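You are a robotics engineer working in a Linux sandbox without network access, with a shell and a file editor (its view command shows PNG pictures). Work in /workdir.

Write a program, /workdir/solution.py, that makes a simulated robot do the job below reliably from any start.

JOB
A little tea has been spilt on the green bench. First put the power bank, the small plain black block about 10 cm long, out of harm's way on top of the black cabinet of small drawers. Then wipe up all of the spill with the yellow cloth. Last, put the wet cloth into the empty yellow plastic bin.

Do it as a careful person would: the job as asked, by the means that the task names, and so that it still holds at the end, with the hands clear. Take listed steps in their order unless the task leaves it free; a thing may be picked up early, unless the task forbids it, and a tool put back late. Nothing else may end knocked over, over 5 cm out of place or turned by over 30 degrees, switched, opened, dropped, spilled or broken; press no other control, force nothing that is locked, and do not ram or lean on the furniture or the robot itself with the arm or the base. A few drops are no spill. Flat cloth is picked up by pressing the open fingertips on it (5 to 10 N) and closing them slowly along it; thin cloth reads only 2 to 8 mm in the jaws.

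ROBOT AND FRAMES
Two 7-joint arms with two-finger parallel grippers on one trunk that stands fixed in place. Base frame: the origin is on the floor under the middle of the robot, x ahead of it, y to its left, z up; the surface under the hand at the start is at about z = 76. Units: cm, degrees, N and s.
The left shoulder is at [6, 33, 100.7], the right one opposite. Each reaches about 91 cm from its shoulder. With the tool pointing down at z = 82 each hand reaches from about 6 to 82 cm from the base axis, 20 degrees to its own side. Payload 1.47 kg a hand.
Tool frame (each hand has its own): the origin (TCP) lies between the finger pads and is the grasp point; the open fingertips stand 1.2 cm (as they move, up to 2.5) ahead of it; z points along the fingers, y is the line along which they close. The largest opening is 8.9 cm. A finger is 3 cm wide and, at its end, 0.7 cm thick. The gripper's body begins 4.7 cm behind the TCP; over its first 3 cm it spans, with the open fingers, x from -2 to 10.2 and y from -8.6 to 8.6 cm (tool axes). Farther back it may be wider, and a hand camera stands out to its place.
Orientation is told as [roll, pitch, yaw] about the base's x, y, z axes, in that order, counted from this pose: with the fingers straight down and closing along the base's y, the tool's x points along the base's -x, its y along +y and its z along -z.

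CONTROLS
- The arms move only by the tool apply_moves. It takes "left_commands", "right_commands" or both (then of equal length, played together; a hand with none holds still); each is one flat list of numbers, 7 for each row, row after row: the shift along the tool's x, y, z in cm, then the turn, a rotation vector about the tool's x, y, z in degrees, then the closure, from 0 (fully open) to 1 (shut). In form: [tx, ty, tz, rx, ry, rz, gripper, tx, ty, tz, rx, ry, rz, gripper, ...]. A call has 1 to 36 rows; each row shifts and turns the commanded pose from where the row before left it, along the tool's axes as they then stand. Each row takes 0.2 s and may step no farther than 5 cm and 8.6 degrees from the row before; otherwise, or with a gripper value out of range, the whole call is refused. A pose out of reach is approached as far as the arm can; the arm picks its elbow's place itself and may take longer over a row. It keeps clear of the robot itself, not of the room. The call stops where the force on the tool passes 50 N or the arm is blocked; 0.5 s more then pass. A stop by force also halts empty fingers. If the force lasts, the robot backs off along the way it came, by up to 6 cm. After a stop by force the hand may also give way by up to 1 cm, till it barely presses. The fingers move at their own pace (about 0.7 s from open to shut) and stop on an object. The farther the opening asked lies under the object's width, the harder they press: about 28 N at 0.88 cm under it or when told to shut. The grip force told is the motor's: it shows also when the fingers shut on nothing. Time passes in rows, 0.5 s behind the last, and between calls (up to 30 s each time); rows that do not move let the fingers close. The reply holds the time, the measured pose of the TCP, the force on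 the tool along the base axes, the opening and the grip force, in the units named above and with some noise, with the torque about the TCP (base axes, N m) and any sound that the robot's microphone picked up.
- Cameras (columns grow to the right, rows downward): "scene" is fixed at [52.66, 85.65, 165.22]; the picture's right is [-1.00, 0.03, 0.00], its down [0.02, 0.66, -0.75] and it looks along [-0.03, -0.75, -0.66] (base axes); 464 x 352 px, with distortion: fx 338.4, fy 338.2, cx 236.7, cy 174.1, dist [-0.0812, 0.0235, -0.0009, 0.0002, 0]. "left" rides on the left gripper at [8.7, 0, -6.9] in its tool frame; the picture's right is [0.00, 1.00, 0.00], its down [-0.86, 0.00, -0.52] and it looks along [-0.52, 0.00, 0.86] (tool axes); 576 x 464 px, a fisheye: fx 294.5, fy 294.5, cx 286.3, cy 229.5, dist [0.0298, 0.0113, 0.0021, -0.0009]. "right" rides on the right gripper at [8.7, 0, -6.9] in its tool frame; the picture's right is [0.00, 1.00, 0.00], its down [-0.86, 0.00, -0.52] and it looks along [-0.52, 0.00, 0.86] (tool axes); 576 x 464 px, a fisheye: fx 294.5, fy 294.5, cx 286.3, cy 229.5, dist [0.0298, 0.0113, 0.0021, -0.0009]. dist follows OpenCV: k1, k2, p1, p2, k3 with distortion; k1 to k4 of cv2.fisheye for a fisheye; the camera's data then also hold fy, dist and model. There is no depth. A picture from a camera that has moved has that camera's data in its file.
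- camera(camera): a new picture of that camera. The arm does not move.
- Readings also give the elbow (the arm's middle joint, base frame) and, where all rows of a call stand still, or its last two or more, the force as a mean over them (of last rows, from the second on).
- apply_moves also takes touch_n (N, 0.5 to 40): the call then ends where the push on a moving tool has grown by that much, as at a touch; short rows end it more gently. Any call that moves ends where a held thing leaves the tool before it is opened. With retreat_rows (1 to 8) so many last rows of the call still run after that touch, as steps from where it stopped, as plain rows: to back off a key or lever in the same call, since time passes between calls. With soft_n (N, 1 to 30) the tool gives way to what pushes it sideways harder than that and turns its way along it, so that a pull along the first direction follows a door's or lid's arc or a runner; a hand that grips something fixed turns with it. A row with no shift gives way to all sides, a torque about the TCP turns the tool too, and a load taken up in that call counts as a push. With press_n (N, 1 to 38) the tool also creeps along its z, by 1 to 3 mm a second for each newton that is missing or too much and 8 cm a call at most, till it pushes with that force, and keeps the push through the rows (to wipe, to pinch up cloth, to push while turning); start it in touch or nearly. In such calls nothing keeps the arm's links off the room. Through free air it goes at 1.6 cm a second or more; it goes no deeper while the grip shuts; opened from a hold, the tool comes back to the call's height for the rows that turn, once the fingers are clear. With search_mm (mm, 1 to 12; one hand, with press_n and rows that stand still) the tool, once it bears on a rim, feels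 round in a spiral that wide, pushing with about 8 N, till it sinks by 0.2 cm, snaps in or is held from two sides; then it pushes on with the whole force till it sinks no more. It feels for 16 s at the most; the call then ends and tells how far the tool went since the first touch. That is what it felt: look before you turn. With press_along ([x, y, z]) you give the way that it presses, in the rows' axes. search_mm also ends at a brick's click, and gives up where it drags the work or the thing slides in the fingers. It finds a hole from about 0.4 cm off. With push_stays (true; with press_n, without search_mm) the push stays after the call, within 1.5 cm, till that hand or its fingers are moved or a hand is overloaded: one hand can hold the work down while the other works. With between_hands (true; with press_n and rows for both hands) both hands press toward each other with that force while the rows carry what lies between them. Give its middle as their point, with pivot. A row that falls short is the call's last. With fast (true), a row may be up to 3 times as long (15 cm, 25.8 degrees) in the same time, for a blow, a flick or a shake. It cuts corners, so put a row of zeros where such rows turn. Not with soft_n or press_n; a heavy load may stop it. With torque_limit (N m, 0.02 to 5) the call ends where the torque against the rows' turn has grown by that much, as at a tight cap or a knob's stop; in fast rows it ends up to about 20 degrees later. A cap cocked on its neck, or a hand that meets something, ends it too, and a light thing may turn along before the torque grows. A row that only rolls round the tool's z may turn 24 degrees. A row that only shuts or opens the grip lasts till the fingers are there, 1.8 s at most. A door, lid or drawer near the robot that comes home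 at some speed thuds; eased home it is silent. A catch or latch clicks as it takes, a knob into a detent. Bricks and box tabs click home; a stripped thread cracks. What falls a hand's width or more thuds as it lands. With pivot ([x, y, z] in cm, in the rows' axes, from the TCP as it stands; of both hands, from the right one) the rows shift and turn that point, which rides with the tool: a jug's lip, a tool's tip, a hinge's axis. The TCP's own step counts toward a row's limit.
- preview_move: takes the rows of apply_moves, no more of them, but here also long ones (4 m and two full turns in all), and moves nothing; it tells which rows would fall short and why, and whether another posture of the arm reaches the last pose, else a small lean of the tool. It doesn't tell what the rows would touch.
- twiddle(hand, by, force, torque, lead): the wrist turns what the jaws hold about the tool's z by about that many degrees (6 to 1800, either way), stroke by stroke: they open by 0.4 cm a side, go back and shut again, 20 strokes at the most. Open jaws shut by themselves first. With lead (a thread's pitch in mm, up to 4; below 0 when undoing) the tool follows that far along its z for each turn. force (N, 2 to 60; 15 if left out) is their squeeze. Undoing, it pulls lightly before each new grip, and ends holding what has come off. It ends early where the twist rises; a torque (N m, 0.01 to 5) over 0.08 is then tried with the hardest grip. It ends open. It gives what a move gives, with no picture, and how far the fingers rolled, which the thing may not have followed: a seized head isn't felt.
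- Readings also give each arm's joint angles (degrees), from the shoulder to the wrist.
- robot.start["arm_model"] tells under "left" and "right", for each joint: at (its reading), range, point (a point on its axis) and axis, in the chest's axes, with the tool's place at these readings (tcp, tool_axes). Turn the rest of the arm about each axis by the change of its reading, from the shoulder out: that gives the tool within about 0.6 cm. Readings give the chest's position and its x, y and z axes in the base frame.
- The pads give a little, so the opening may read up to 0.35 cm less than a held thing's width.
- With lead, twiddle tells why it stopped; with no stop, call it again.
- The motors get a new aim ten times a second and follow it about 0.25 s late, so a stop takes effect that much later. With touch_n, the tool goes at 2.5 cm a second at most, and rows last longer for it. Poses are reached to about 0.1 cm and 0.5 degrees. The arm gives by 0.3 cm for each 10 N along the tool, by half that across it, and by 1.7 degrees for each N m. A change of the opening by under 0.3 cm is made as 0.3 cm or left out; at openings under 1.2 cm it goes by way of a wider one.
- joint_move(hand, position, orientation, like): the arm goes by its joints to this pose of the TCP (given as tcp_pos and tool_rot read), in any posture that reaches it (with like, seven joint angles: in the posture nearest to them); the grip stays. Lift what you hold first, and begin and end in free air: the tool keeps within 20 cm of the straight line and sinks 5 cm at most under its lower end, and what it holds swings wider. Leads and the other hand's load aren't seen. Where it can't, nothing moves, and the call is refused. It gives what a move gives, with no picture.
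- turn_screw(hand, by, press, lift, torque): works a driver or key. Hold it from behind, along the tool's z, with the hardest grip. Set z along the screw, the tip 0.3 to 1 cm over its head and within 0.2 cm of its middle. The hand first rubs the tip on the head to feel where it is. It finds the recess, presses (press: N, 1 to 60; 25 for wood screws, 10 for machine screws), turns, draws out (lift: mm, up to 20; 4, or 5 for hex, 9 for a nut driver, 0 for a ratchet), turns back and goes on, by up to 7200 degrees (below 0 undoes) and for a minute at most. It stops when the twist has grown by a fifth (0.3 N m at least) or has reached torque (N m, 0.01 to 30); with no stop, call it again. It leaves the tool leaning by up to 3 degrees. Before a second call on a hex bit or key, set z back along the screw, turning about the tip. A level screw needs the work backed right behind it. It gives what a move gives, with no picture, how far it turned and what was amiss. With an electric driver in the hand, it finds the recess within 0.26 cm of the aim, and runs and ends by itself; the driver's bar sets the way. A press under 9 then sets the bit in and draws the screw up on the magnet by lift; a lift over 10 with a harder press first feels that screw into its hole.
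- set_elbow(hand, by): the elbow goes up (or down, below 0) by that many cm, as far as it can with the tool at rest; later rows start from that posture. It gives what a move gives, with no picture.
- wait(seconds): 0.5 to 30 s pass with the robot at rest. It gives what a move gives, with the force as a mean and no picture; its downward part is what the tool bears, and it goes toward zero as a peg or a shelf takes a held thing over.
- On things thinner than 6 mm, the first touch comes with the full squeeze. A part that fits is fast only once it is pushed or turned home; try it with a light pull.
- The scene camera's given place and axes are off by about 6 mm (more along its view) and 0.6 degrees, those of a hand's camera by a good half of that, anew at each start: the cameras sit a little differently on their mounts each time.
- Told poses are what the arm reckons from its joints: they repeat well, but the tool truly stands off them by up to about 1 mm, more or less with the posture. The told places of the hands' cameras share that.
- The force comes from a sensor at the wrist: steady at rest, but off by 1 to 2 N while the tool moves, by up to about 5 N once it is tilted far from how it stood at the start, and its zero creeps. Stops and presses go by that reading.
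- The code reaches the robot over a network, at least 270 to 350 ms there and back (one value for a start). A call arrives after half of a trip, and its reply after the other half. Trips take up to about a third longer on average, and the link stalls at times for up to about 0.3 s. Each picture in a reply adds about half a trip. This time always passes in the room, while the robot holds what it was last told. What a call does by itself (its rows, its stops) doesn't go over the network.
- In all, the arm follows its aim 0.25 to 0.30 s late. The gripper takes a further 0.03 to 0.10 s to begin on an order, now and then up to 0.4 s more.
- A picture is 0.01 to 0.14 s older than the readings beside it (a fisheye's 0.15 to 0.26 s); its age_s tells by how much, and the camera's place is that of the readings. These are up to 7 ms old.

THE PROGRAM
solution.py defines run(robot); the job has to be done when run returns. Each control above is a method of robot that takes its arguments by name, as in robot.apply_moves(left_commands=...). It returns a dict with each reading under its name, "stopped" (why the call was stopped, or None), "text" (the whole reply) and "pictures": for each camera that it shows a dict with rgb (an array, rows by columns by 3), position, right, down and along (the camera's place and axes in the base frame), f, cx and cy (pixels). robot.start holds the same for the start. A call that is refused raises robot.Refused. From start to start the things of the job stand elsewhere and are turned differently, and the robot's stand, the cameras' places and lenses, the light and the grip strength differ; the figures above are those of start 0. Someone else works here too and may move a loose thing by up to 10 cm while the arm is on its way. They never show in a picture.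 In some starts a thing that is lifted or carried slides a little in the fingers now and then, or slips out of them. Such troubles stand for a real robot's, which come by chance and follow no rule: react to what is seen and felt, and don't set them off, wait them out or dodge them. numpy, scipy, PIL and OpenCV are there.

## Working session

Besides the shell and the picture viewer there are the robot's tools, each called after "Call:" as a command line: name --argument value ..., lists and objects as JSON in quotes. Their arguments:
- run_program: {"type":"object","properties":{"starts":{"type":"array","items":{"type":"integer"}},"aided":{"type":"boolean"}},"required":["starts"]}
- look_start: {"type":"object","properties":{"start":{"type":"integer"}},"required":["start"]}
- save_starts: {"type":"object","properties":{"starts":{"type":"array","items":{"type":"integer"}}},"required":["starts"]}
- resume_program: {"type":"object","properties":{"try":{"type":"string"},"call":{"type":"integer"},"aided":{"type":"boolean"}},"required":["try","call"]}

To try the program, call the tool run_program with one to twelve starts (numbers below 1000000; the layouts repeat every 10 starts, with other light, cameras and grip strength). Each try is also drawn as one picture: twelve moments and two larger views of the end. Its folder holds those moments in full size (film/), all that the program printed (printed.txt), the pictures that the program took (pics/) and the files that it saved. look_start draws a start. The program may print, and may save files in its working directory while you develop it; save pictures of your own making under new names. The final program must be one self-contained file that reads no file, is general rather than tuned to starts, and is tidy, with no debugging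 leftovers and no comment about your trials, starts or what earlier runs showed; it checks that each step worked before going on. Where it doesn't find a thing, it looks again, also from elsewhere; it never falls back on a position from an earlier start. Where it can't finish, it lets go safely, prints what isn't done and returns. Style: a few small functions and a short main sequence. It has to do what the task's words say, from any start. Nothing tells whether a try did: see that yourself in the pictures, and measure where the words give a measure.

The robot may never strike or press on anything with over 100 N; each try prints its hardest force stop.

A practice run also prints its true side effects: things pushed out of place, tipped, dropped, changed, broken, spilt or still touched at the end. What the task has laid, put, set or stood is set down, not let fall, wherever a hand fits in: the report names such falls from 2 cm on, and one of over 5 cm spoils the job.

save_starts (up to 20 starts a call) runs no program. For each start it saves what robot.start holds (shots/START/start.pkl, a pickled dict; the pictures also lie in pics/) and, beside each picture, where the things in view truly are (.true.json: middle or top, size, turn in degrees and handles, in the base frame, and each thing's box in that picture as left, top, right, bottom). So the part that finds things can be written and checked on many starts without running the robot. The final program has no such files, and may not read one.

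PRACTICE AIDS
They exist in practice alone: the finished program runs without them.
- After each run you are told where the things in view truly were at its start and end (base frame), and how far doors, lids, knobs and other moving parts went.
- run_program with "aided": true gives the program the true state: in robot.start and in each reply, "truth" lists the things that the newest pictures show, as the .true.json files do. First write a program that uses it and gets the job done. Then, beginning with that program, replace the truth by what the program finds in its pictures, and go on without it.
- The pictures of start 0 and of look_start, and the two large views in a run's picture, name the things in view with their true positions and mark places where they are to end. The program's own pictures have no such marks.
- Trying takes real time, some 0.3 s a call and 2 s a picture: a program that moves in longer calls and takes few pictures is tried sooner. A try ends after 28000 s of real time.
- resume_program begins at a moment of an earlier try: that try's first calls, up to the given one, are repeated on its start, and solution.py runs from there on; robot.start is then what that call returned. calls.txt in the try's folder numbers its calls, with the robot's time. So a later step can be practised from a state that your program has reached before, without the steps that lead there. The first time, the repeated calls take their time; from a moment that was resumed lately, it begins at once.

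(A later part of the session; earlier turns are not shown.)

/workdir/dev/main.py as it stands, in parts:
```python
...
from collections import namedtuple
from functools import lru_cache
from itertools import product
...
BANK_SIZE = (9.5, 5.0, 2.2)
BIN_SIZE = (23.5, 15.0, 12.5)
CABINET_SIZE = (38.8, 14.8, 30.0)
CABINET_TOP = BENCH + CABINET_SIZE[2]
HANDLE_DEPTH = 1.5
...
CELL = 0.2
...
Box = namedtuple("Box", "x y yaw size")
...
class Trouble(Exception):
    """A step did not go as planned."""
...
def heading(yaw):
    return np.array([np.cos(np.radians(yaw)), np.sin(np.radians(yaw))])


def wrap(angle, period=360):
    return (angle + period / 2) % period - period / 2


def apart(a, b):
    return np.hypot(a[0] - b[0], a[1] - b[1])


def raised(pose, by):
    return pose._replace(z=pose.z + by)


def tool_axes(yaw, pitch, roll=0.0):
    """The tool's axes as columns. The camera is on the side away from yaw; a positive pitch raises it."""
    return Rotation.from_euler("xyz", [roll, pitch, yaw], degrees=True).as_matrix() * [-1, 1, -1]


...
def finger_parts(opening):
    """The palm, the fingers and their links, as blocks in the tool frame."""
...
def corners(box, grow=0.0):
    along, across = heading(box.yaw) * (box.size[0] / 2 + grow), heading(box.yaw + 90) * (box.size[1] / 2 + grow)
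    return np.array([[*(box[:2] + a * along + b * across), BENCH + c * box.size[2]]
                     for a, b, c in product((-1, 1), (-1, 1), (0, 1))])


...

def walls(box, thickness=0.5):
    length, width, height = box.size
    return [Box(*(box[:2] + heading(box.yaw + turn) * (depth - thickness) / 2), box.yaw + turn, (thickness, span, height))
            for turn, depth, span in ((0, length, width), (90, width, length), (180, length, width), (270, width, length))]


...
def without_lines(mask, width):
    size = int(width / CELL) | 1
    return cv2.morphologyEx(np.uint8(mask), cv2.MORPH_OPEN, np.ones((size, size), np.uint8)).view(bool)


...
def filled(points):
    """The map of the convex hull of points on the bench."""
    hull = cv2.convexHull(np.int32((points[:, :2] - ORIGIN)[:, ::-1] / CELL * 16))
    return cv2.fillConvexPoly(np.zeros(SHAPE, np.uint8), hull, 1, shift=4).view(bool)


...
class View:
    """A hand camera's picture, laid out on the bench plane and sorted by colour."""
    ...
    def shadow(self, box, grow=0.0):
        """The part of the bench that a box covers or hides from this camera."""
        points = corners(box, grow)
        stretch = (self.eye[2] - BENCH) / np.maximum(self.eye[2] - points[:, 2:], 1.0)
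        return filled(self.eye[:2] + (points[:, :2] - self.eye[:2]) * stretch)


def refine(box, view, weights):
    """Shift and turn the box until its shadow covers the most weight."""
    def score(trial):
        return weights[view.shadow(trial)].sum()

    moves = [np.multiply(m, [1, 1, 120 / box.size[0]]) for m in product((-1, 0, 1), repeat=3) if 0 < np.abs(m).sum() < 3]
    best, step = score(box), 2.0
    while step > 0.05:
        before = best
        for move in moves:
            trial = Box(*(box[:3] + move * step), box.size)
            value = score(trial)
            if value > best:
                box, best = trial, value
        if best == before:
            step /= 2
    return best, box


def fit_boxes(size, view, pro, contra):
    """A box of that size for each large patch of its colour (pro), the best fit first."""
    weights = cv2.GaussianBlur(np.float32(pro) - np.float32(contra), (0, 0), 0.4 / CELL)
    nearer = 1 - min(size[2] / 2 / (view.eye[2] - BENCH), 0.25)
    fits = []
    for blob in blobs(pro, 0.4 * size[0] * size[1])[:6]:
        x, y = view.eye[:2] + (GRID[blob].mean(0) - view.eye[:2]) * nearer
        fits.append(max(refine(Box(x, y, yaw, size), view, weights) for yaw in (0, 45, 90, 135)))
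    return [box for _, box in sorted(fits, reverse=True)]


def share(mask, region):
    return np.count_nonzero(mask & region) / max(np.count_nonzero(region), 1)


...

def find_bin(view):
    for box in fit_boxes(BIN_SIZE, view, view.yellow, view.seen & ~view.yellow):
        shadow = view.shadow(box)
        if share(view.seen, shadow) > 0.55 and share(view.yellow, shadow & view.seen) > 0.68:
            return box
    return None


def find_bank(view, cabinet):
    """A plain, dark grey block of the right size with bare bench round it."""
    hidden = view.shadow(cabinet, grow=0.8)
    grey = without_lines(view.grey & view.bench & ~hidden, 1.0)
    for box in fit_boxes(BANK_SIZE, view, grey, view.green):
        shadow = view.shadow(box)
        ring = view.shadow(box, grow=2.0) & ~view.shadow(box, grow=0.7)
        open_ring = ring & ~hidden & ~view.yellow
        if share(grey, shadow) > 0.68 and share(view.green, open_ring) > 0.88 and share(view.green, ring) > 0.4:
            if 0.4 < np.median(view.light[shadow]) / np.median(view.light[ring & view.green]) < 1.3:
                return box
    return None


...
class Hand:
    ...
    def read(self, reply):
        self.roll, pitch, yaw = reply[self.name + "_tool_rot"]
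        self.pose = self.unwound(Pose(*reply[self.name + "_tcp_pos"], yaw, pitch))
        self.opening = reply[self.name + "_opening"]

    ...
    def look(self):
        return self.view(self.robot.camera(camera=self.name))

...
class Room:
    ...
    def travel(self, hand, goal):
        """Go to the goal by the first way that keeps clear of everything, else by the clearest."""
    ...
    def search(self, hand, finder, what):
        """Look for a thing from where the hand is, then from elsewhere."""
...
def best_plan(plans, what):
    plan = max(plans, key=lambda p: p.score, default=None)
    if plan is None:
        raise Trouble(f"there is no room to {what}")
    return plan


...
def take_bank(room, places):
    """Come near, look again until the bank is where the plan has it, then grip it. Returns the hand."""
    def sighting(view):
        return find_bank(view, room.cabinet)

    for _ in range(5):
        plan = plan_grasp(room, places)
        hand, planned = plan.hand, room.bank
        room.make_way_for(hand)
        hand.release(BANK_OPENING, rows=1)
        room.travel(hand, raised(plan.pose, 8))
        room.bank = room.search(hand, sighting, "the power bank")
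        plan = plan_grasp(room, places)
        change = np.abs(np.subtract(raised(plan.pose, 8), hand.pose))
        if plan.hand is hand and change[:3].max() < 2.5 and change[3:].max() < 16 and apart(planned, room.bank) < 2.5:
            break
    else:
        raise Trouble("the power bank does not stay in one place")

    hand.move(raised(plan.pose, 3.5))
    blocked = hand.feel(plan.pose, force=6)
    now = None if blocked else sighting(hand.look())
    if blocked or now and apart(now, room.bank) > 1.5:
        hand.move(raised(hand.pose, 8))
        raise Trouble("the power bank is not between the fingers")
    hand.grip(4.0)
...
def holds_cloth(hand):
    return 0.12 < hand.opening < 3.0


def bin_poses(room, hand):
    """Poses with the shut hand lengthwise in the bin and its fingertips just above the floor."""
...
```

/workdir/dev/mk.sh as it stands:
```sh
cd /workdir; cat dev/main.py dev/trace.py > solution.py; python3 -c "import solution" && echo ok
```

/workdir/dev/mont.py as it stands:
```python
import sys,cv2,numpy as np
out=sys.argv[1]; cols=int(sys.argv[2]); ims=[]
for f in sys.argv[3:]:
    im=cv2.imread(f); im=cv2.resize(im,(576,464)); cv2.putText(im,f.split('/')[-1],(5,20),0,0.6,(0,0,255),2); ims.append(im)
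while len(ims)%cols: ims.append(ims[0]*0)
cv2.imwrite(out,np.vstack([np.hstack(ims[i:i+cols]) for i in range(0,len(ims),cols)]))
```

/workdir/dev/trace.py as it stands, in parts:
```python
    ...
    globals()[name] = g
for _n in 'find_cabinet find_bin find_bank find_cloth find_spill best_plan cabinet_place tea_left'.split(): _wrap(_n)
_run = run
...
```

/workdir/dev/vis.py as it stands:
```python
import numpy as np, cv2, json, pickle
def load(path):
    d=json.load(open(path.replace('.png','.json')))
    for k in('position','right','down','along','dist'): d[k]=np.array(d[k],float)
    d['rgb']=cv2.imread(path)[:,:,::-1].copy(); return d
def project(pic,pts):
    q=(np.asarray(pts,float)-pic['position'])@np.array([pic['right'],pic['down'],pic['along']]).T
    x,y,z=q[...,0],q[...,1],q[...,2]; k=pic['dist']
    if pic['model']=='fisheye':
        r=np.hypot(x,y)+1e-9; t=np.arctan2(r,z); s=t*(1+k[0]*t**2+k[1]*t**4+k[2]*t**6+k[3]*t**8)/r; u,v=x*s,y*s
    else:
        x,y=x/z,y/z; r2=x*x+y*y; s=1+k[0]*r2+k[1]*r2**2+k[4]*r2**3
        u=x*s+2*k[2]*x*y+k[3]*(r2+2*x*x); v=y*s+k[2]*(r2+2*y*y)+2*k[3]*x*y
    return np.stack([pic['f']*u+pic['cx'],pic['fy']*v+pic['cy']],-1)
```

```bash
cd /workdir && sed -n 355,512p dev/main.py
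```

```text
    def move(self, *goals, step=3.0):
        """Go through free air, and make sure that the last goal is reached."""
        self.send(self.rows_along(goals, step) + self.still(2))
        error = np.subtract(self.pose, goals[-1])
        if np.linalg.norm(error[:3]) > 1.0 or np.abs(error[3:]).max() > 3:
            raise Trouble(f"the {self.name} hand did not get to {np.round(goals[-1], 1)}")

    def feel(self, goal, force, step=0.5):
        """Go slowly toward the goal. Returns True if something was touched on the way."""
        return self.send(self.rows_along([goal], step) + self.still(2), touch_n=force)

    def grip(self, opening, rows=4, **options):
        closures = np.linspace(1 - self.opening / WIDE_OPEN, 1 - opening / WIDE_OPEN, rows + 1)[1:].clip(0, 1)
        self.closure = closures[-1]
        self.send([[0] * 6 + [closure] for closure in closures] + self.still(3), **options)

    def release(self, opening, rows=4):
        self.grip(opening, rows)
        self.load = np.empty((0, 3))

    def view(self, reply):
        parts = finger_parts(self.opening) + ([self.load] if len(self.load) else [])
        return View(reply["pictures"][self.name], [to_base(self.pose, part) for part in parts])

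    def look(self):
        return self.view(self.robot.camera(camera=self.name))

    def view_of(self, place, height, yaw, pitch=15.0):
        """The pose, with the TCP that high, from which the camera sees a place well clear of the fingers."""
        pose = Pose(0, 0, BENCH + height, yaw, pitch)
        eye, aim = to_base(pose, np.array([[8.7, 0, -6.9], [8.7 - 0.34, 0, -6.9 + 0.94]]))
        seen = eye + (aim - eye) * (eye[2] - BENCH) / (eye[2] - aim[2])
        return self.unwound(pose._replace(x=place[0] - seen[0], y=place[1] - seen[1]))


# ---------------------------------------------------------------- the room

class Room:
    """What stands on the bench, and how the hands get round it."""

    def __init__(self, hands):
        self.hands = hands
        self.cabinet = self.bin = self.bank = self.cloth = self.spill = None
        self.clutter = self.litter = np.full(SHAPE, 100.0)

    def note(self, view):
        """Take what this view shows of the things of the job."""
        self.cabinet = self.cabinet or find_cabinet(view)
        self.bin = find_bin(view) or self.bin
        self.bank = self.cabinet and find_bank(view, self.cabinet) or self.bank
        self.cloth = self.bin and find_cloth(view, self.bin) or self.cloth
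        self.spill = find_spill(view) if self.spill is None else self.spill

    def chart(self, views):
        """Map the distance to all else on the bench: clutter stands up, litter includes cords and tea."""
        seen, green, cords, bench = (np.any([getattr(v, name) for v in views], 0) for name in ("seen", "green", "cords", "bench"))
        things = np.all([~v.seen | v.shadow(self.cabinet, 2) | v.shadow(self.bin, 2) | v.shadow(self.bank, 2) for v in views], 0)
        other = seen & bench & ~green & ~things
        flat = filled(corners(self.cloth, 2)) | (distance_to(self.spill) < 1)
        edges = np.any([v.shadow(box, 1.2) for v in views for box in (self.cabinet, self.bin, self.bank)], 0)
        self.clutter = distance_to(without_lines(other & ~flat & (distance_to(~bench) > 2), 2.6))
        self.litter = distance_to(sum(blobs(cords & ~edges, 0.3), other | flat | ~bench | ~seen))

    def gap(self, points):
        """The least distance from any of the points to the cabinet, the bin's walls or the clutter."""
        length, depth, height = CABINET_SIZE
        boxes = [self.cabinet._replace(size=(length, depth + 2 * HANDLE_DEPTH, height)), *walls(self.bin)]
        clutter = np.maximum(value_at(self.clutter, points), points[:, 2] - CLUTTER_TOP)
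        return min(clutter.min(), *(box_distance(box, points).min() for box in boxes))

    def clearance(self, hand, pose, opening=None, load=None):
        """The room that a hand, its wrist and its load have at a pose; below 0 also where it is out of reach."""
        if not hand.reaches(pose):
            return -10.0
        body = hand_points(round(hand.opening if opening is None else opening, 1))
        points = to_base(pose, np.vstack([body, hand.load if load is None else load]))
        return min(self.gap(points), self.gap(hand.wrist(pose)) - 5.5)

    def travel(self, hand, goal):
        """Go to the goal by the first way that keeps clear of everything, else by the clearest."""
        def least_room(stops):
            stops = np.array([hand.pose, *stops])
            return min(self.clearance(hand, Pose(*(a + (b - a) * t)))
                       for a, b in zip(stops, stops[1:]) for t in np.linspace(0, 1, 13)[1:])

        start, ways = hand.pose, [[goal]]
        for height, back in product((0, 96, 106, 116), (0, 10, 20)):
            z = max(start.z, goal.z, height)
            over = [p._replace(x=max(p.x - back, min(p.x, 45)), z=z) for p in (start, goal)]
            ways += [[*over, goal], [over[0]._replace(z=start.z), *over, over[1]._replace(z=goal.z), goal]]
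        enough = min(4.0, self.clearance(hand, start) - 0.3, self.clearance(hand, goal) - 0.3)
        way = next((w for w in ways if least_room(w) >= max(enough, 0.3)), None) or max(ways, key=least_room)
        if least_room(way) < 0:
            raise Trouble(f"no clear way for the {hand.name} hand to {np.round(goal, 1)}")
        hand.move(*way)

    def make_way_for(self, hand):
        for other in self.hands:
            if other is not hand:
                self.park(other)

    def park(self, hand):
        rest = Pose(36, 36 * hand.side, 120, 90 * hand.side, 0)
        if apart(hand.pose, rest) > 2:
            self.travel(hand, rest)

    def search(self, hand, finder, what):
        """Look for a thing from where the hand is, then from elsewhere."""
        for pose in [None, *lookouts(hand)]:
            if pose:
                self.travel(hand, pose)
            view = hand.look()
            self.bin = find_bin(view) or self.bin
            found = finder(view)
            if found is not None:
                return found
        raise Trouble(f"{what} is nowhere to be seen")


def lookouts(hand):
    """High poses from which a hand's camera looks over the bench."""
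    places = ((50, 18, 180, 35), (36, 14, 180, 20), (52, 0, 180, 35), (54, 34, 180, 35), (40, 20, 270, 10), (40, 4, 90, 10))
    return [hand.unwound(Pose(x, y * hand.side, 118, yaw * hand.side, pitch)) for x, y, yaw, pitch in places]


def best_plan(plans, what):
    plan = max(plans, key=lambda p: p.score, default=None)
    if plan is None:
        raise Trouble(f"there is no room to {what}")
    return plan


def survey(robot, hands):
    """Find all the things of the job, looking from more places until none is missing."""
    room = Room(hands)
    views = [hand.view(robot.start) for hand in hands]
    for hand, other in (hands, hands[::-1]):
        other.move(Pose(36, 36 * other.side, 120, 90 * other.side, 0))
        for pose in lookouts(hand):
            hand.move(pose)
            views.append(hand.look())
            room.cabinet = room.cabinet or find_cabinet(views[-1])
            for view in views:
                room.note(view)
            if all(thing is not None for thing in (room.cabinet, room.bin, room.bank, room.cloth, room.spill)):
                room.chart(views)
                return room
    raise Trouble("not all the things of the job can be seen")


# ---------------------------------------------------------------- the power bank

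def grasp_pose(hand, bank, yaw, pitch, slide=0.0, gap=0.25, floor=BENCH):
    """The pose that holds the bank by its long sides, with the fingertips that gap above its underside."""
    tilt = np.radians(pitch)
    x, y = bank[:2] + heading(yaw) * (slide + 0.65 * np.sin(tilt))
    z = floor + gap + tip_reach(BANK_SIZE[1]) * np.cos(tilt) + 1.5 * abs(np.sin(tilt))
```

```bash
cd /workdir && head -70 runs/008_start0/printed.txt | cut -c1-220; cd runs/008_start0/pics; python3 ../../../dev/mont.py /tmp/m.png 3 004_left.png 008_left.png 012_left.png 027_left.png 030_left.png 034_left.png
```

```text
1 t5 r n19  [35.96, -36.0, 119.99] [0.2, -0.1, -89.8] o 8.89 F [0.1, 0.2, -0.2] j [12, -28, -11, 104, -5, 103, -89]  
2 t13 l n36  [50.06, 18.04, 118.05] [0.1, 35.0, 180.0] o 8.89 F [-0.3, -0.1, -0.3] j [27, -25, -2, 119, -18, 54, 31]  
3 camera left [('power bank', [53.7, 35.0, 77.1], 107.0), ('microfibre', [34.4, 2.7, 76.3], None), ('parts bin', [60.7, -2.5, 82.2], 38.0)]
   find_cabinet  -> Box(82.55 3.37 90.6 )
   find_bin  -> Box(61.90 -2.48 -49.8 )
   find_bank  -> Box(54.17 35.39 -72.6 )
   find_cloth  -> Box(35.10 2.90 90.0 [12.6 12.2  0. ])
   find_spill  -> map(26.32 cm2 at [35.6 20.4])
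   find_bin  -> Box(60.37 -1.72 126.7 )
   find_bank  -> Box(53.62 35.40 102.6 )
   find_cloth  -> Box(34.50 3.10 90.0 [12.6 12.2  0. ])
   find_bin  -> Box(59.21 -1.10 -50.7 )
   find_bank  -> None
   find_cloth  -> None
   cabinet_place  -> Pose(81.76 3.50 108.82 165.6 52.0)
   cabinet_place  -> Pose(81.76 3.23 108.82 -164.4 52.0)
   best_plan ['take the power bank'] -> Plan(2.23 left Pose(53.62 35.40 78.96 102.6 0.0))
4 t17 l n4  [50.05, 18.04, 118.06] [0.1, 35.0, 180.0] o 7.81 F [-0.2, 0.1, -0.4] j [27, -25, -2, 119, -18, 54, 31]  
5 t22 l n18  [53.55, 35.38, 86.92] [-0.2, 0.1, 102.8] o 7.81 F [0.1, 0.0, 0.2] j [40, 11, -44, 124, 10, 48, -88]  
6 camera left [('power bank', [53.7, 35.0, 77.1], 107.0), ('microfibre', [34.4, 2.7, 76.3], None), ('parts bin', [60.7, -2.5, 82.2], 38.0)]
   find_bin  -> None
   find_bank  -> Box(53.17 35.42 107.4 )
   best_plan ['take the power bank'] -> Plan(2.31 left Pose(53.17 35.42 78.96 107.4 0.0))
7 t24 l n4  [53.12, 35.47, 82.45] [0.3, 0.0, 107.3] o 7.81 F [0.2, 0.3, 0.1] j [37, 16, -41, 126, 16, 42, -87]  
8 t27 l n9 {'touch_n': 6} [53.24, 35.4, 78.97] [-0.3, -0.3, 107.3] o 7.81 F [0.1, 0.2, 0.4] j [35, 21, -38, 127, 21, 37, -90]  
9 camera left [('power bank', [53.7, 35.0, 77.1], 107.0), ('microfibre', [34.4, 2.7, 76.3], None), ('parts bin', [60.7, -2.5, 82.2], 38.0)]
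   find_bank  -> None
10 t31 l n7  [53.23, 35.45, 79.06] [-0.4, -0.3, 107.3] o 4.99 F [-0.7, 0.0, 4.1] j [35, 21, -38, 127, 21, 37, -90]  
11 t33 l n4  [53.22, 35.47, 79.06] [-0.3, -0.3, 107.4] o 4.99 F [1.8, 0.1, 1.4] j [35, 21, -38, 127, 21, 37, -90]  
   best_plan ['lay the power bank down'] -> Plan(5.46 left Pose(61.97 34.00 79.06 181.0 -0.3))
12 t36 l n6  [53.24, 35.45, 83.99] [0.4, -0.1, 107.4] o 4.99 F [0.2, 0.3, -1.8] j [37, 14, -41, 125, 14, 44, -85]  
13 t40 l n16  [61.98, 33.96, 84.06] [0.1, -0.2, -179.1] o 4.99 F [-0.1, 0.1, -1.6] j [40, 35, -49, 103, 32, 56, -20]  
14 t42 l n4  [61.94, 34.01, 80.52] [0.1, -0.2, -179.2] o 4.99 F [0.1, 0.2, -1.6] j [38, 38, -45, 104, 34, 52, -22]  
15 t44 l n12 {'touch_n': 5} [62.0, 34.03, 79.03] [-0.4, -0.2, -178.6] o 4.99 F [-0.4, 0.5, 0.1] j [37, 40, -44, 104, 35, 50, -22] stopped in row 7 (left hand): the force on the tool changed by as much as was asked; the c
16 t47 l n7  [62.0, 34.0, 79.04] [-0.3, -0.1, -178.7] o 7.81 F [0.5, 0.4, 0.0] j [37, 40, -44, 104, 35, 50, -22]  
17 t48 l n5  [61.95, 34.05, 87.06] [0.2, -0.2, -178.7] o 7.81 F [0.3, 0.2, -0.3] j [40, 32, -49, 102, 28, 59, -18]  
   best_plan ['take the power bank'] -> Plan(9.70 left Pose(61.49 33.93 78.82 181.0 52.0))
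18 t50 l n4  [61.95, 34.05, 87.04] [0.2, -0.2, -178.7] o 7.81 F [0.3, 0.3, -0.3] j [40, 32, -49, 102, 28, 59, -18]  
19 t54 l n12  [61.49, 33.91, 86.85] [-0.1, 51.8, -179.2] o 7.81 F [-0.1, 0.0, -0.5] j [-25, 20, 28, 144, 13, -36, -17]  
20 camera left [('power bank', [62.5, 34.0, 77.1], -179.0), ('microfibre', [34.4, 2.7, 76.3], None), ('parts bin', [60.7, -2.5, 82.2], 38.0)]
   find_bin  -> None
   find_bank  -> None
21 t59 l n15  [49.93, 17.92, 117.85] [-0.1, 35.3, 179.8] o 7.81 F [0.1, 0.2, -0.6] j [-42, -43, 44, 119, 31, 58, -5]  
22 camera left [('power bank', [62.5, 34.0, 77.1], -179.0), ('microfibre', [34.4, 2.7, 76.3], None), ('parts bin', [60.7, -2.5, 82.2], 38.0)]
   find_bin  -> Box(57.92 0.24 131.2 )
   find_bank  -> Box(61.91 33.90 -0.8 )
   best_plan ['take the power bank'] -> Plan(9.89 left Pose(61.39 33.91 78.82 179.2 52.0))
   best_plan ['take the power bank'] -> Plan(9.89 left Pose(61.39 33.91 78.82 179.2 52.0))
23 t62 l n4  [49.94, 17.92, 117.84] [-0.1, 35.3, 179.8] o 7.81 F [0.1, 0.2, -0.6] j [-42, -43, 44, 119, 31, 58, -5]  
24 t66 l n15  [61.26, 33.96, 86.82] [0.2, 51.8, 179.6] o 7.81 F [-0.1, 0.1, -0.4] j [-9, 18, 8, 145, 0, -35, -2]  
25 camera left [('power bank', [62.5, 34.0, 77.1], -179.0), ('microfibre', [34.4, 2.7, 76.3], None), ('parts bin', [60.7, -2.5, 82.2], 38.0)]
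   find_bin  -> None
   find_bank  -> None
26 t72 l n15  [49.99, 17.91, 117.99] [-0.5, 35.1, 179.8] o 7.81 F [0.0, 0.2, -0.7] j [-45, -45, 46, 118, 34, 60, -6]  
27 camera left [('power bank', [62.5, 34.0, 77.1], -179.0), ('microfibre', [34.4, 2.7, 76.3], None), ('parts bin', [60.7, -2.5, 82.2], 38.0)]
   find_bin  -> Box(57.94 0.20 131.2 )
   find_bank  -> Box(61.90 33.94 180.0 )
   best_plan ['take the power bank'] -> Plan(9.70 left Pose(61.38 33.94 78.82 180.0 52.0))
   best_plan ['take the power bank'] -> Plan(9.70 left Pose(61.38 33.94 78.82 180.0 52.0))
28 t75 l n4  [49.99, 17.91, 117.99] [-0.5, 35.2, 179.8] o 7.81 F [0.0, 0.2, -0.7] j [-45, -45, 46, 118, 34, 60, -6]  
29 t79 l n15  [61.35, 33.74, 86.7] [0.5, 51.7, -179.8] o 7.81 F [-0.1, 0.1, -0.5] j [-11, 18, 10, 145, 1, -35, -4]  
30 camera left [('power bank', [62.5, 34.0, 77.1], -179.0), ('microfibre', [34.4, 2.7, 76.3], None), ('parts bin', [60.7, -2.5, 82.2], 38.0)]
   find_bin  -> None
   find_bank  -> None
31 t85 l n15  [49.83, 18.01, 117.96] [-0.2, 35.4, -179.9] o 7.81 F [-0.1, 0.1, -0.8] j [-46, -46, 46, 119, 36, 61, -7]  
32 camera left [('power bank', [62.5, 34.0, 77.1], -179.0), ('microfibre', [34.4, 2.7, 76.3], None), ('parts bin', [60.7, -2.5, 82.2], 38.0)]
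   find_bin  -> Box(57.93 0.19 131.2 )
   find_bank  -> Box(61.72 33.85 0.0 )
   best_plan ['take the power bank'] -> Plan(9.90 left Pose(61.21 33.85 78.82 180.0 52.0))
   best_plan ['take the power bank'] -> Plan(9.90 left Pose(61.21 33.85 78.82 180.0 52.0))
```

View /tmp/m.png

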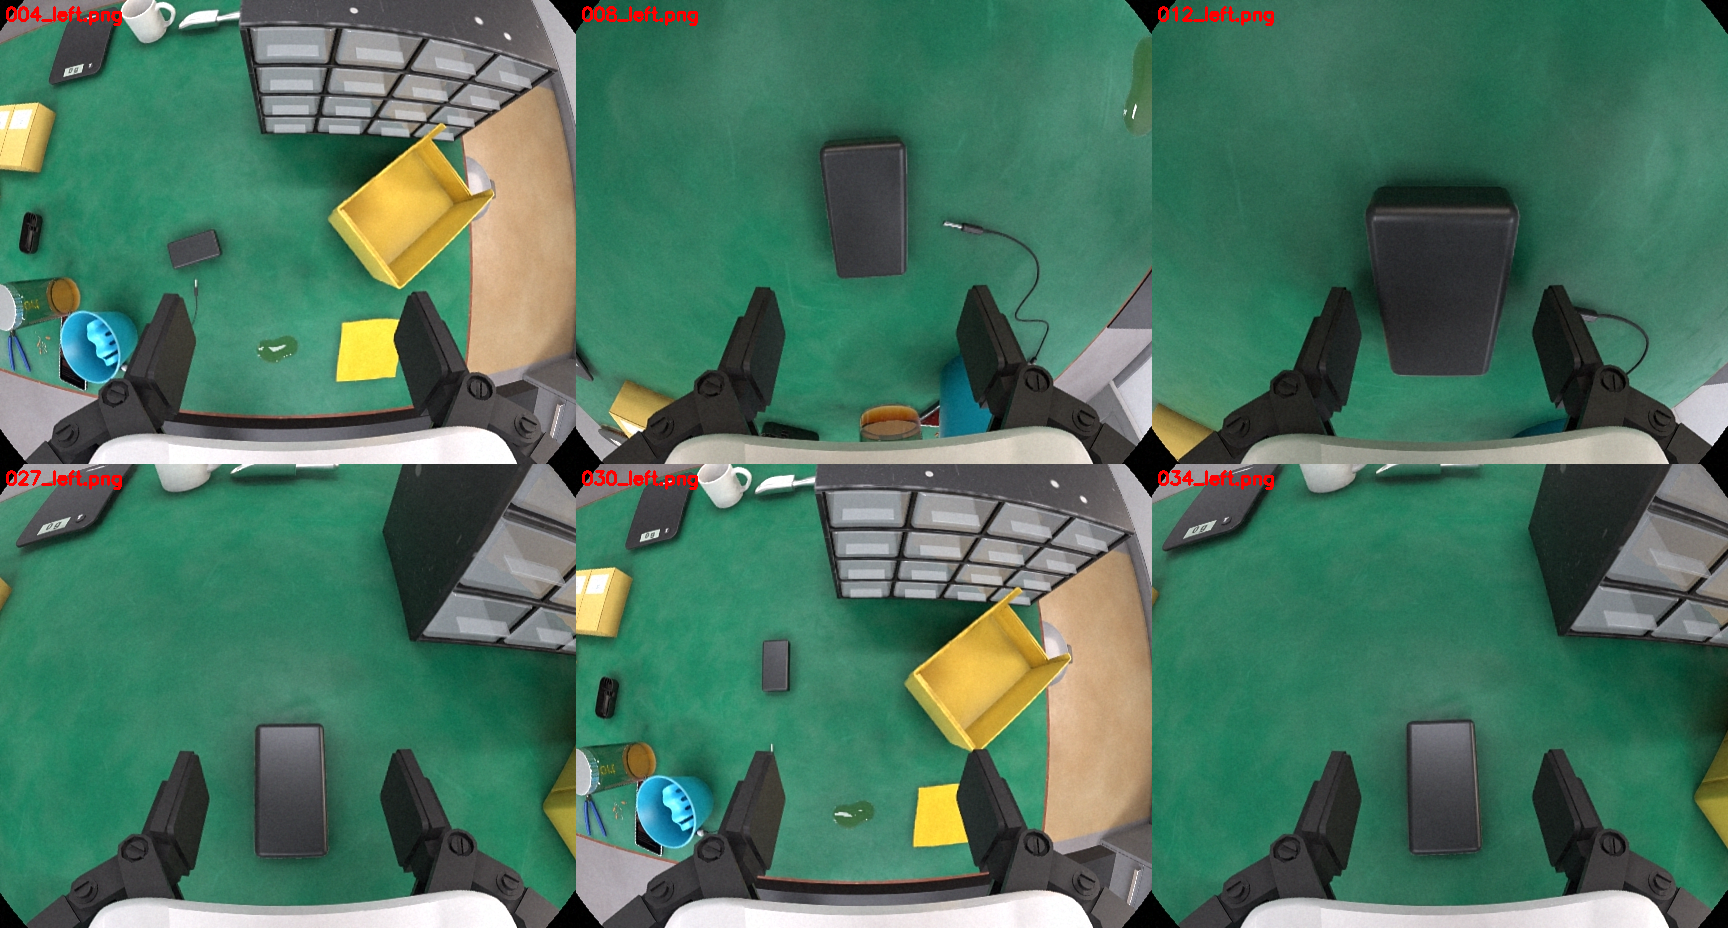

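```bash
cd /workdir && cat runs/008_start0/pics/027_left.json; echo; cat shots/0/pics/000_left.true.json 2>/dev/null | head -60 || ls shots/0; cat dev/t3.py
cat > dev/off.py <<'EOF'
"""offline helpers"""
import sys, numpy as np, cv2, json
sys.path.insert(0,'/workdir/dev')
import main as M
from vis import load
def pose_of(pic):
    r,d,a=(np.array(pic[k]) for k in('right','down','along'))
    # tool axes from camera axes
    C=np.array([[0,1,0],[-0.857,0,-0.515],[-0.515,0,0.857]])  # rows: cam axes in tool
    R=np.array([r,d,a]).T@C
    tcp=pic['position']-R@np.array([8.7,0,-6.9])
    return tcp,R
def view(path,opening=7.8,load_=None):
    pic=load(path); tcp,R=pose_of(pic)
    parts=M.finger_parts(opening)+([load_] if load_ is not None else [])
    return M.View(pic,[p@R.T+tcp for p in parts]),pic
def show(v,boxes=(),out='/tmp/v.png'):
    im=np.zeros((*M.SHAPE,3),np.uint8)
    im[v.seen]=(90,90,160); im[v.green]=(0,130,0); im[v.yellow]=(0,220,220); im[v.grey]=(128,128,128); im[v.olive>0.1]=(255,0,255)
    for b in boxes:
        if b is None: continue
        s=v.shadow(b); cs,_=cv2.findContours(np.uint8(s),0,1); cv2.drawContours(im,cs,-1,(255,255,255),1)
    im=im[::-1,::-1]
    if out: cv2.imwrite(out,im)
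    return im
EOF
cd dev && python3 -c "
from off import *
cab=M.Box(82.55,3.37,90.6,M.CABINET_SIZE)
ims=[]
for n in ('012','027','030'):
    v,p=view('../runs/008_start0/pics/%s_left.png'%n)
    grey=M.without_lines(v.grey&v.bench&~v.shadow(cab,.8),1.0)
    bs=M.fit_boxes(M.BANK_SIZE,v,grey,v.green)
    for box in bs:
        sh=v.shadow(box); ring=v.shadow(box,2.0)&~v.shadow(box,.7)
        print(n,np.round(box[:3],2),M.share(grey,sh),M.share(v.green,ring),M.share(v.seen,ring),np.median(v.light[sh])/np.median(v.light[ring&v.green]))
    ims.append(show(v,bs+[M.find_bin(v)],None))
cv2.imwrite('/tmp/v.png',np.hstack(ims))
"
```

```text
{"position": [61.31, 34.0, 97.91], "right": [0.0151, -0.9999, -0.0014], "down": [-0.9355, -0.0137, -0.3531], "along": [0.353, 0.0067, -0.9356], "f": 294.5, "cx": 286.3, "cy": 229.5, "fy": 294.5, "dist": [0.0298, 0.0113, 0.0021, -0.0009], "model": "fisheye", "age_s": 0.198}
{"time_s": 0.0, "things": [{"name": "power bank", "centre": [53.7, 35.0, 77.1], "size": [9.5, 5.0, 2.2], "yaw": 107.0, "tilt": 0, "foot_top_z": [76.0, 78.2], "box": [329, 207, 377, 243]}, {"name": "parts cabinet top", "top": [83.5, 3.0, 106.0], "size": [38.8, 14.8], "yaw": -90.0}, {"name": "microfibre cloth", "centre": [34.4, 2.7, 76.3], "corners": [[40.1, 8.2, 76.3], [28.5, 9.0, 76.5], [28.4, -2.6, 76.5], [39.9, -3.5, 76.3]], "top_z": 76.5, "own_corners": [[28.5, 9.0, 76.5], [28.4, -2.6, 76.5], [39.9, -3.5, 76.3], [40.1, 8.2, 76.3]], "lies_open": 1.0, "box": [151, 98, 221, 166]}, {"name": "parts bin", "centre": [60.7, -2.5, 82.2], "size": [15.0, 23.5, 12.5], "yaw": 38.0, "tilt": 0, "foot_top_z": [76.0, 88.5], "handles": [[67.8, -11.5, 82.5]], "box": [109, 200, 239, 315]}]}import sys,time,pickle,json; sys.path.insert(0,'dev')
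from part_see import *
def truth(i):
    t={}
    for c in ['scene','left','right']:
        for x in json.load(open(f'shots/{i}/pics/000_{c}.true.json'))['things']: t[x['name']]=x
    return t
def views(i):
    s=pickle.load(open(f'shots/{i}/start.pkl','rb'))
    return [View(s['pictures'][h],[p@tool_axes(0,0).T+s[h+'_tcp_pos'] for p in finger_parts(8.9)]) for h in('left','right')]
def draw(v,boxes=()):
    im=np.zeros(GRID.shape,np.uint8)[...,:1].repeat(3,2); im[v.seen]=(120,60,120); im[v.green]=(0,140,0); im[v.yellow]=(0,220,240); im[v.grey]=(150,150,150)
    for b in boxes:
        if b: cv2.drawContours(im,cv2.findContours(np.uint8(v.shadow(b)),0,1)[0],-1,(0,0,255),1)
    return im
if __name__=='__main__':
    ims=[]
    for i in map(int,sys.argv[1:]):
        t0=time.time(); vs=views(i); t=truth(i)
        cab=find_cabinet(vs); t1=time.time(); bn=find_bin(vs); t2=time.time(); bk=None
        def err(b,c,yaw): return 'NONE' if b is None else '%5.2f %5.2f %5.1f'%(b.x-c[0],b.y-c[1],wrap(b.yaw-yaw,180))
        print(i,'cab',err(cab,t['parts cabinet top']['top'],90),'| bin',err(bn,t['parts bin']['centre'],t['parts bin']['yaw']+90),end=' ',flush=True)
        if cab:
            ev=bank_evidence(vs,cab); fs=sorted([(round(float(match(b,ev)),3),round(b.x),round(b.y),round(float(max(stands_alone(b,v) for v in vs)),2)) for b in fit_boxes(BANK_SIZE,ev)],reverse=True)
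            print('      m cab %.2f bin %.2f'%(match(cab,cabinet_evidence(vs)),match(bn,bin_evidence(vs))),[f for k,f in enumerate(fs) if f[0]>.7 and f[3]>.5 and all(np.hypot(f[1]-g[1],f[2]-g[2])>5 for g in fs[:k])])
        ims.append(np.vstack([draw(v,[cab,bn,bk]) for v in vs]))
    cv2.imwrite('dev/v.png',np.hstack(ims[:3]))
012 [ 53.04  35.39 107.37] 0.8102123813827383 0.6912247770999531 0.6912247770999531 0.4572529
027 [ 99.45  64.59 169.74] 0.6269212855146716 0.7755376344086021 0.7755376344086021 1.2153999
027 [ 61.64  33.72 180.  ] 0.8703703703703703 0.7238442822384428 0.7238442822384428 0.6477488
027 [104.7   48.32 153.16] 0.52297165200391 0.7832929782082324 0.7832929782082324 1.6043625
030 [98.76 65.04 -2.37] 0.6435738174868609 0.7623376623376623 0.7623376623376623 0.71859634
030 [61.91 33.9  -0.79] 0.7917214191852825 1.0 1.0 0.6569407
030 [105.19  48.84 -15.79] 0.5641304347826087 0.8203125 0.8203125 1.7698027
```

View /tmp/v.png

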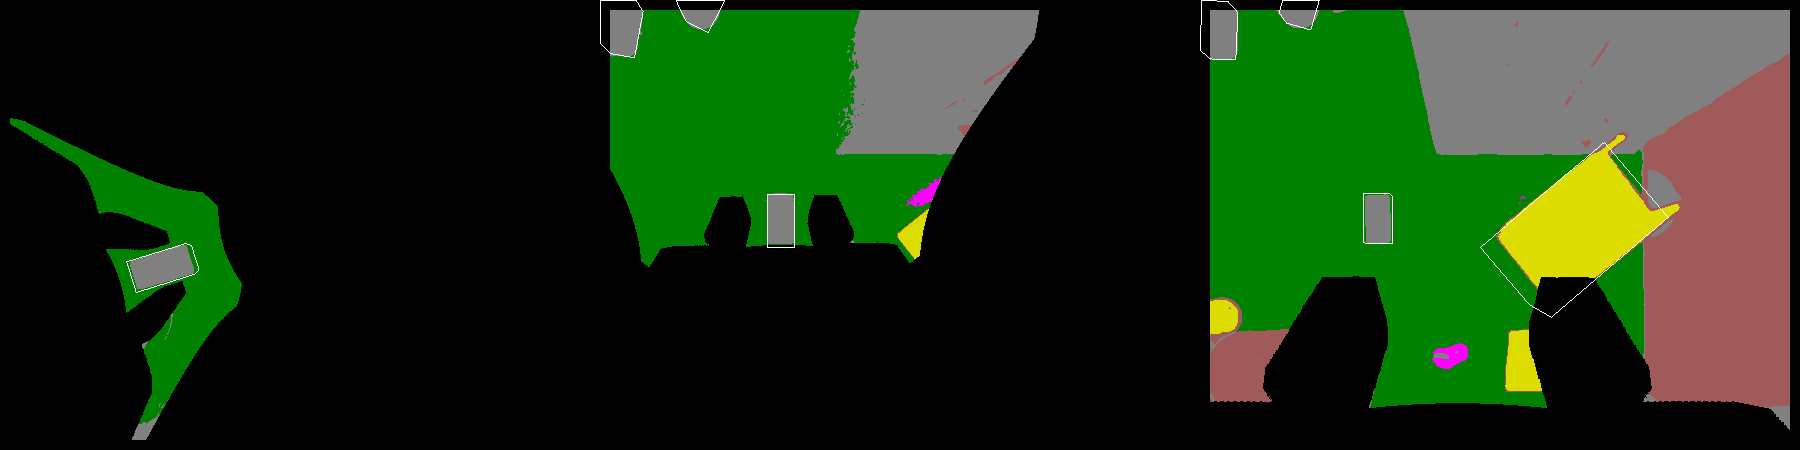

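```bash
cd /workdir/dev && python3 -c "
from off import *
from vis import project
ims=[]
for path,b in (('../runs/008_start0/pics/030_left.png',M.Box(60.7,-2.5,-52,M.BIN_SIZE)),('../shots/0/pics/000_right.png',M.Box(60.7,-2.5,-52,M.BIN_SIZE)),('../shots/0/pics/000_scene.png',M.Box(60.7,-2.5,-52,M.BIN_SIZE))):
    p=load(path); im=cv2.resize(p['rgb'][:,:,::-1],None,fx=3,fy=3,interpolation=cv2.INTER_CUBIC)
    for bb,col in((b,(0,0,255)),(b._replace(size=(23.5,15,6.5)),(255,0,0))):
        c=M.corners(bb)
        for i in range(8):
            for j in range(i):
                if bin(i^j).count('1')==1:
                    q=project(p,np.linspace(c[i],c[j],10))*3+1
                    cv2.polylines(im,[np.int32(q)],0,col,1)
    m=np.int32(project(p,[b.x,b.y,82])*3)
    im=cv2.copyMakeBorder(im,300,300,300,300,0)
    ims.append(im[m[1]:m[1]+600,m[0]:m[0]+600])
cv2.imwrite('/tmp/v.png',np.hstack(ims))
"
```

```text
(no output)
```

View /tmp/v.png

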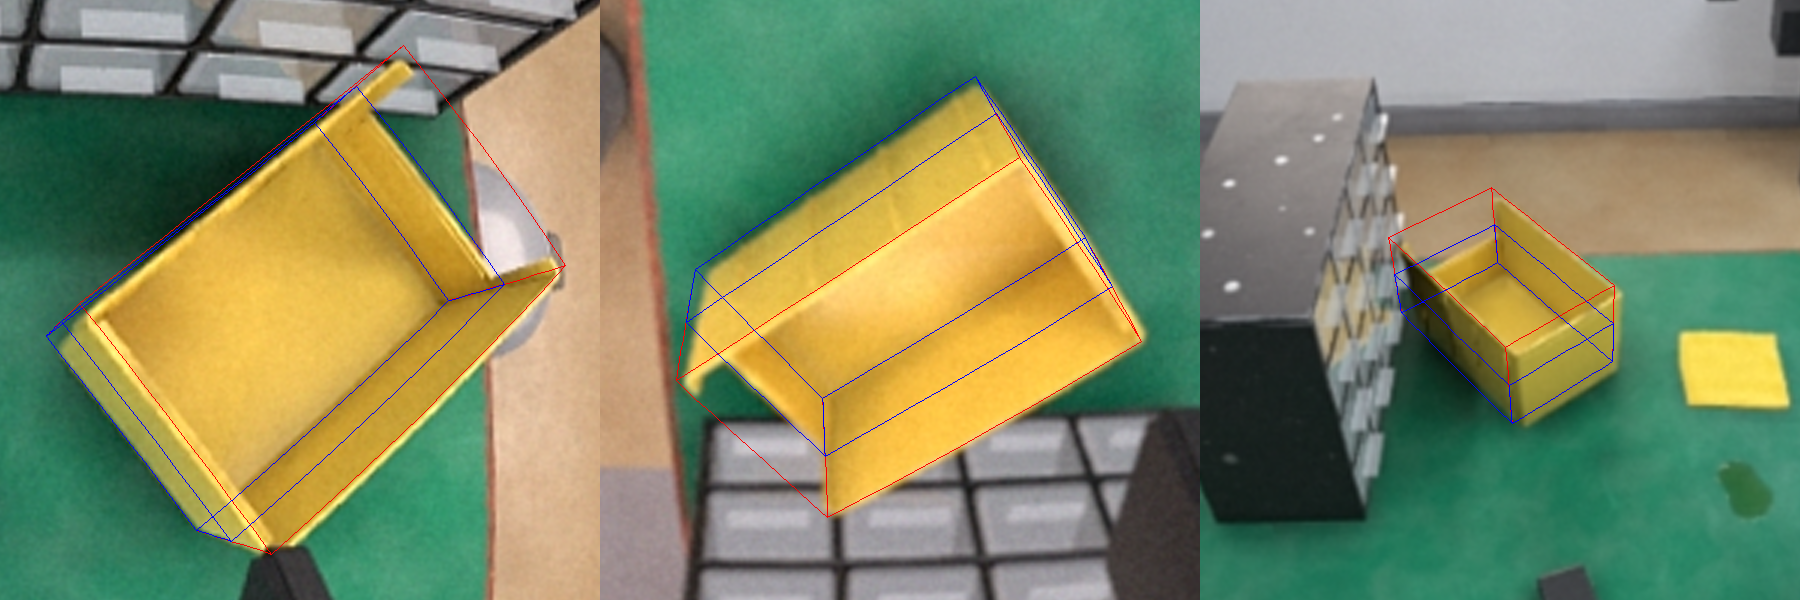

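```bash
cd /workdir/dev && python3 - <<'EOF'
s=open('main.py').read()
def rep(a,b,n=1):
    global s
    assert s.count(a)>=1,a
    if n==1: assert s.count(a)==1,a
    s=s.replace(a,b)
rep("BIN_SIZE = (23.5, 15.0, 12.5)\n","BIN_SIZE = (23.5, 15.0, 12.5)\nBIN_LIP = 6.5\n")
rep('''def walls(box, thickness=0.5):
    length, width, height = box.size
    return [Box(*(box[:2] + heading(box.yaw + turn) * (depth - thickness) / 2), box.yaw + turn, (thickness, span, height))
            for turn, depth, span in ((0, length, width), (90, width, length), (180, length, width), (270, width, length))]
''','''def bin_walls(box, thickness=0.7):
    """The bin's four walls; its yaw points to the low front."""
    length, width, height = box.size
    sides = ((0, length, width, BIN_LIP), (90, width, length, height), (180, length, width, height), (270, width, length, height))
    return [Box(*(box[:2] + heading(box.yaw + turn) * (depth - thickness) / 2), box.yaw + turn, (thickness, span, top))
            for turn, depth, span, top in sides]
''')
rep("*walls(self.bin)","*bin_walls(self.bin)")
rep('''        return filled(self.eye[:2] + (points[:, :2] - self.eye[:2]) * stretch)

''','''        return filled(self.eye[:2] + (points[:, :2] - self.eye[:2]) * stretch)

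    def bin_shadow(self, box):
        return reduce(np.logical_or, map(self.shadow, bin_walls(box)), filled(corners(box)))

''')
rep("from functools import lru_cache","from functools import lru_cache, reduce")
rep('''def refine(box, view, weights):
    """Shift and turn the box until its shadow covers the most weight."""
    def score(trial):
        return weights[view.shadow(trial)].sum()
''','''def weigh(pro, contra):
    return cv2.GaussianBlur(np.float32(pro) - np.float32(contra), (0, 0), 0.4 / CELL)


def refine(box, shadow, weights):
    """Shift and turn the box until its shadow covers the most weight."""
    def score(trial):
        return weights[shadow(trial)].sum()
''')
rep('''def fit_boxes(size, view, pro, contra):
    """A box of that size for each large patch of its colour (pro), the best fit first."""
    weights = cv2.GaussianBlur(np.float32(pro) - np.float32(contra), (0, 0), 0.4 / CELL)
''','''def fit_boxes(size, view, pro, contra):
    """A box of that size for each large patch of its colour (pro), the best fit first."""
    weights = weigh(pro, contra)
''')
rep("refine(Box(x, y, yaw, size), view, weights)","refine(Box(x, y, yaw, size), view.shadow, weights)")
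rep('''def find_bin(view):
    for box in fit_boxes(BIN_SIZE, view, view.yellow, view.seen & ~view.yellow):
        shadow = view.shadow(box)
        if share(view.seen, shadow) > 0.55 and share(view.yellow, shadow & view.seen) > 0.68:
            return box
    return None
''','''def find_bin(view):
    other = view.seen & ~view.yellow
    for rough in fit_boxes(BIN_SIZE, view, view.yellow, other):
        _, box = max(refine(rough._replace(yaw=rough.yaw + flip), view.bin_shadow, weigh(view.yellow, other)) for flip in (0, 180))
        shadow = view.bin_shadow(box)
        if share(view.seen, shadow) > 0.7 and share(view.yellow, shadow & view.seen) > 0.8:
            return box
    return None
''')
rep("open_ring = ring & ~hidden & ~view.yellow","open_ring = ring & view.seen & ~hidden & ~view.yellow")
open('main.py','w').write(s)
EOF
cat > t4.py <<'EOF'
from off import *
import pickle,time
def truth(i):
    t={}
    for c in ['scene','left','right']:
        for x in json.load(open(f'/workdir/shots/{i}/pics/000_{c}.true.json'))['things']: t[x['name']]=x
    return t
def views(i):
    s=pickle.load(open(f'/workdir/shots/{i}/start.pkl','rb'))
    return [M.View(s['pictures'][h],[p@M.tool_axes(0,0).T+s[h+'_tcp_pos'] for p in M.finger_parts(8.9)]) for h in('left','right')]
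if __name__=='__main__':
  for i in range(20):
    t=truth(i)['parts bin']; out=[]
    for v in views(i):
        t0=time.time(); b=M.find_bin(v); dt=time.time()-t0
        out.append('None %.1fs'%dt if b is None else '%5.2f %5.2f %6.1f seen %.2f y %.2f %.1fs'%(b.x-t['centre'][0],b.y-t['centre'][1],M.wrap(b.yaw-t['yaw']+90),M.share(v.seen,v.bin_shadow(b)),M.share(v.yellow,v.bin_shadow(b)&v.seen),dt))
    print(i,t['centre'],t['yaw'],' | '.join(out))
  v,p=view('../runs/008_start0/pics/030_left.png'); print(M.find_bin(v))
EOF
python3 t4.py
```

```text
0 [60.7, -2.5, 82.2] 38.0 None 0.5s |  0.17  0.09   -0.0 seen 1.00 y 0.94 0.4s
1 [59.2, -15.8, 82.2] 170.0 -0.25 -0.84    2.7 seen 0.84 y 0.93 0.4s |  0.61  0.17    1.4 seen 1.00 y 0.97 0.4s
2 [56.9, -16.6, 82.2] 1.0  4.23  0.83   87.4 seen 0.82 y 0.93 0.4s |  0.35 -0.24   -1.0 seen 1.00 y 0.94 0.4s
3 [53.5, -19.6, 82.2] -151.0 -0.22  0.19   -0.6 seen 1.00 y 0.89 0.4s | -0.43 -0.17    0.7 seen 1.00 y 0.89 0.4s
4 [59.5, -18.1, 82.2] -12.0  0.42 -0.33   -2.0 seen 0.82 y 0.92 0.5s | -0.25 -0.45    0.2 seen 1.00 y 0.95 0.4s
5 [64.1, -10.3, 82.2] -85.0  0.89 -1.09   -1.2 seen 0.72 y 0.93 0.5s | -0.37  0.09   -0.2 seen 1.00 y 0.91 0.5s
6 [55.3, 1.8, 82.2] -153.0  0.20 -0.18   -0.5 seen 0.99 y 0.92 0.4s |  0.44 -0.42    0.1 seen 0.97 y 0.97 0.5s
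7 [59.5, -18.4, 82.2] 80.0  1.01 -0.62   -3.7 seen 0.73 y 0.96 0.5s |  0.99 -0.21    0.1 seen 1.00 y 0.97 0.4s
8 [60.4, -14.5, 82.2] -1.0 None 0.5s | -0.19 -0.08    0.0 seen 1.00 y 0.95 0.4s
9 [59.7, -4.6, 82.2] 92.0  0.58 -0.58   -3.6 seen 0.82 y 0.91 0.4s |  0.33 -0.02    0.2 seen 1.00 y 0.85 0.5s
10 [60.7, -2.5, 82.2] 38.0  0.52 -0.68    1.6 seen 0.93 y 0.95 0.4s |  0.34 -0.03   -0.3 seen 1.00 y 0.96 0.4s
11 [59.2, -15.8, 82.2] 170.0  0.10  0.62   -0.9 seen 0.82 y 0.92 0.4s |  0.02 -0.33    0.7 seen 1.00 y 0.96 0.5s
12 [56.9, -16.6, 82.2] 1.0  0.88 -0.49    1.2 seen 0.73 y 0.90 0.6s | -0.35 -0.63   -0.4 seen 1.00 y 0.92 0.4s
13 [53.5, -19.6, 82.2] -151.0 -0.52  0.71    0.0 seen 1.00 y 0.90 0.5s |  0.27 -0.04    1.6 seen 1.00 y 0.88 0.5s
14 [59.5, -18.1, 82.2] -12.0 None 0.5s |  0.04 -0.75   -0.4 seen 1.00 y 0.95 0.4s
15 [64.1, -10.3, 82.2] -85.0 None 0.5s | -0.65 -0.01   -0.2 seen 1.00 y 0.92 0.4s
16 [55.3, 1.8, 82.2] -153.0  1.04 -0.72    1.4 seen 0.87 y 0.93 0.4s |  0.44 -0.17   -0.2 seen 0.99 y 0.96 0.4s
17 [59.5, -18.4, 82.2] 80.0  0.47 -0.31   -2.1 seen 0.84 y 0.96 0.4s |  0.57 -0.15   -0.5 seen 1.00 y 0.95 0.4s
18 [60.4, -14.5, 82.2] -1.0 None 0.5s | -0.35  0.02    1.0 seen 1.00 y 0.94 0.4s
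19 [59.7, -4.6, 82.2] 92.0  0.06 -0.01   -3.0 seen 0.83 y 0.93 0.4s | -0.02 -0.38   -1.0 seen 1.00 y 0.92 0.4s
Box(x=np.float64(60.32969278668462), y=np.float64(-2.4901950116671614), yaw=np.float64(308.93617021276594), size=(23.5, 15.0, 12.5))
```

```bash
cd /workdir/dev && python3 - <<'EOF'
s=open('main.py').read()
def rep(a,b,n=1):
    global s
    assert s.count(a)==1,a
    s=s.replace(a,b)
rep('''    other = view.seen & ~view.yellow
    for rough in fit_boxes(BIN_SIZE, view, view.yellow, other):
        _, box = max(refine(rough._replace(yaw=rough.yaw + flip), view.bin_shadow, weigh(view.yellow, other)) for flip in (0, 180))
        shadow = view.bin_shadow(box)
        if share(view.seen, shadow) > 0.7 and''','''    for rough in fit_boxes(BIN_SIZE, view, view.yellow, view.seen & ~view.yellow):
        _, box = max(fit_bin(view, rough._replace(yaw=rough.yaw + turn)) for turn in (0, 90, 180, 270))
        shadow = view.bin_shadow(box)
        if share(view.seen, shadow) > 0.85 and''')
rep('''def find_bin(view):
''','''def fit_bin(view, guess):
    return refine(guess, view.bin_shadow, weigh(view.yellow, view.seen & ~view.yellow))


def find_bin(view):
''')
rep('''    for _ in range(5):
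        room.travel(hand, raised(best_plan(bin_poses(room, hand), "reach into the bin").pose, 17))
        if not holds_cloth(hand):
            raise Trouble("the cloth slipped")
        room.bin = room.search(hand, find_bin, "the bin")
        pose = best_plan(bin_poses(room, hand), "reach into the bin").pose
        if apart(pose, hand.pose) < 2.5 and abs(pose.yaw - hand.pose.yaw) < 12:
            break
    else:
        raise Trouble("the bin does not stay in one place")
''','''    for _ in range(5):
        room.travel(hand, raised(best_plan(bin_poses(room, hand), "reach into the bin").pose, 17))
        if not holds_cloth(hand):
            raise Trouble("the cloth slipped")
        _, now = fit_bin(hand.look(), room.bin)
        if apart(now, room.bin) < 2 and abs(now.yaw - room.bin.yaw) < 6:
            break
        room.bin = room.search(hand, find_bin, "the bin")
    else:
        raise Trouble("the bin does not stay in one place")
    room.bin = now
    pose = best_plan(bin_poses(room, hand), "reach into the bin").pose
''')
open('main.py','w').write(s)
t=open('trace.py').read()
t=t.replace("'find_cabinet find_bin","'find_cabinet find_bin")
open('trace.py','w').write(t)
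EOF
sh mk.sh
```

```text
ok
```

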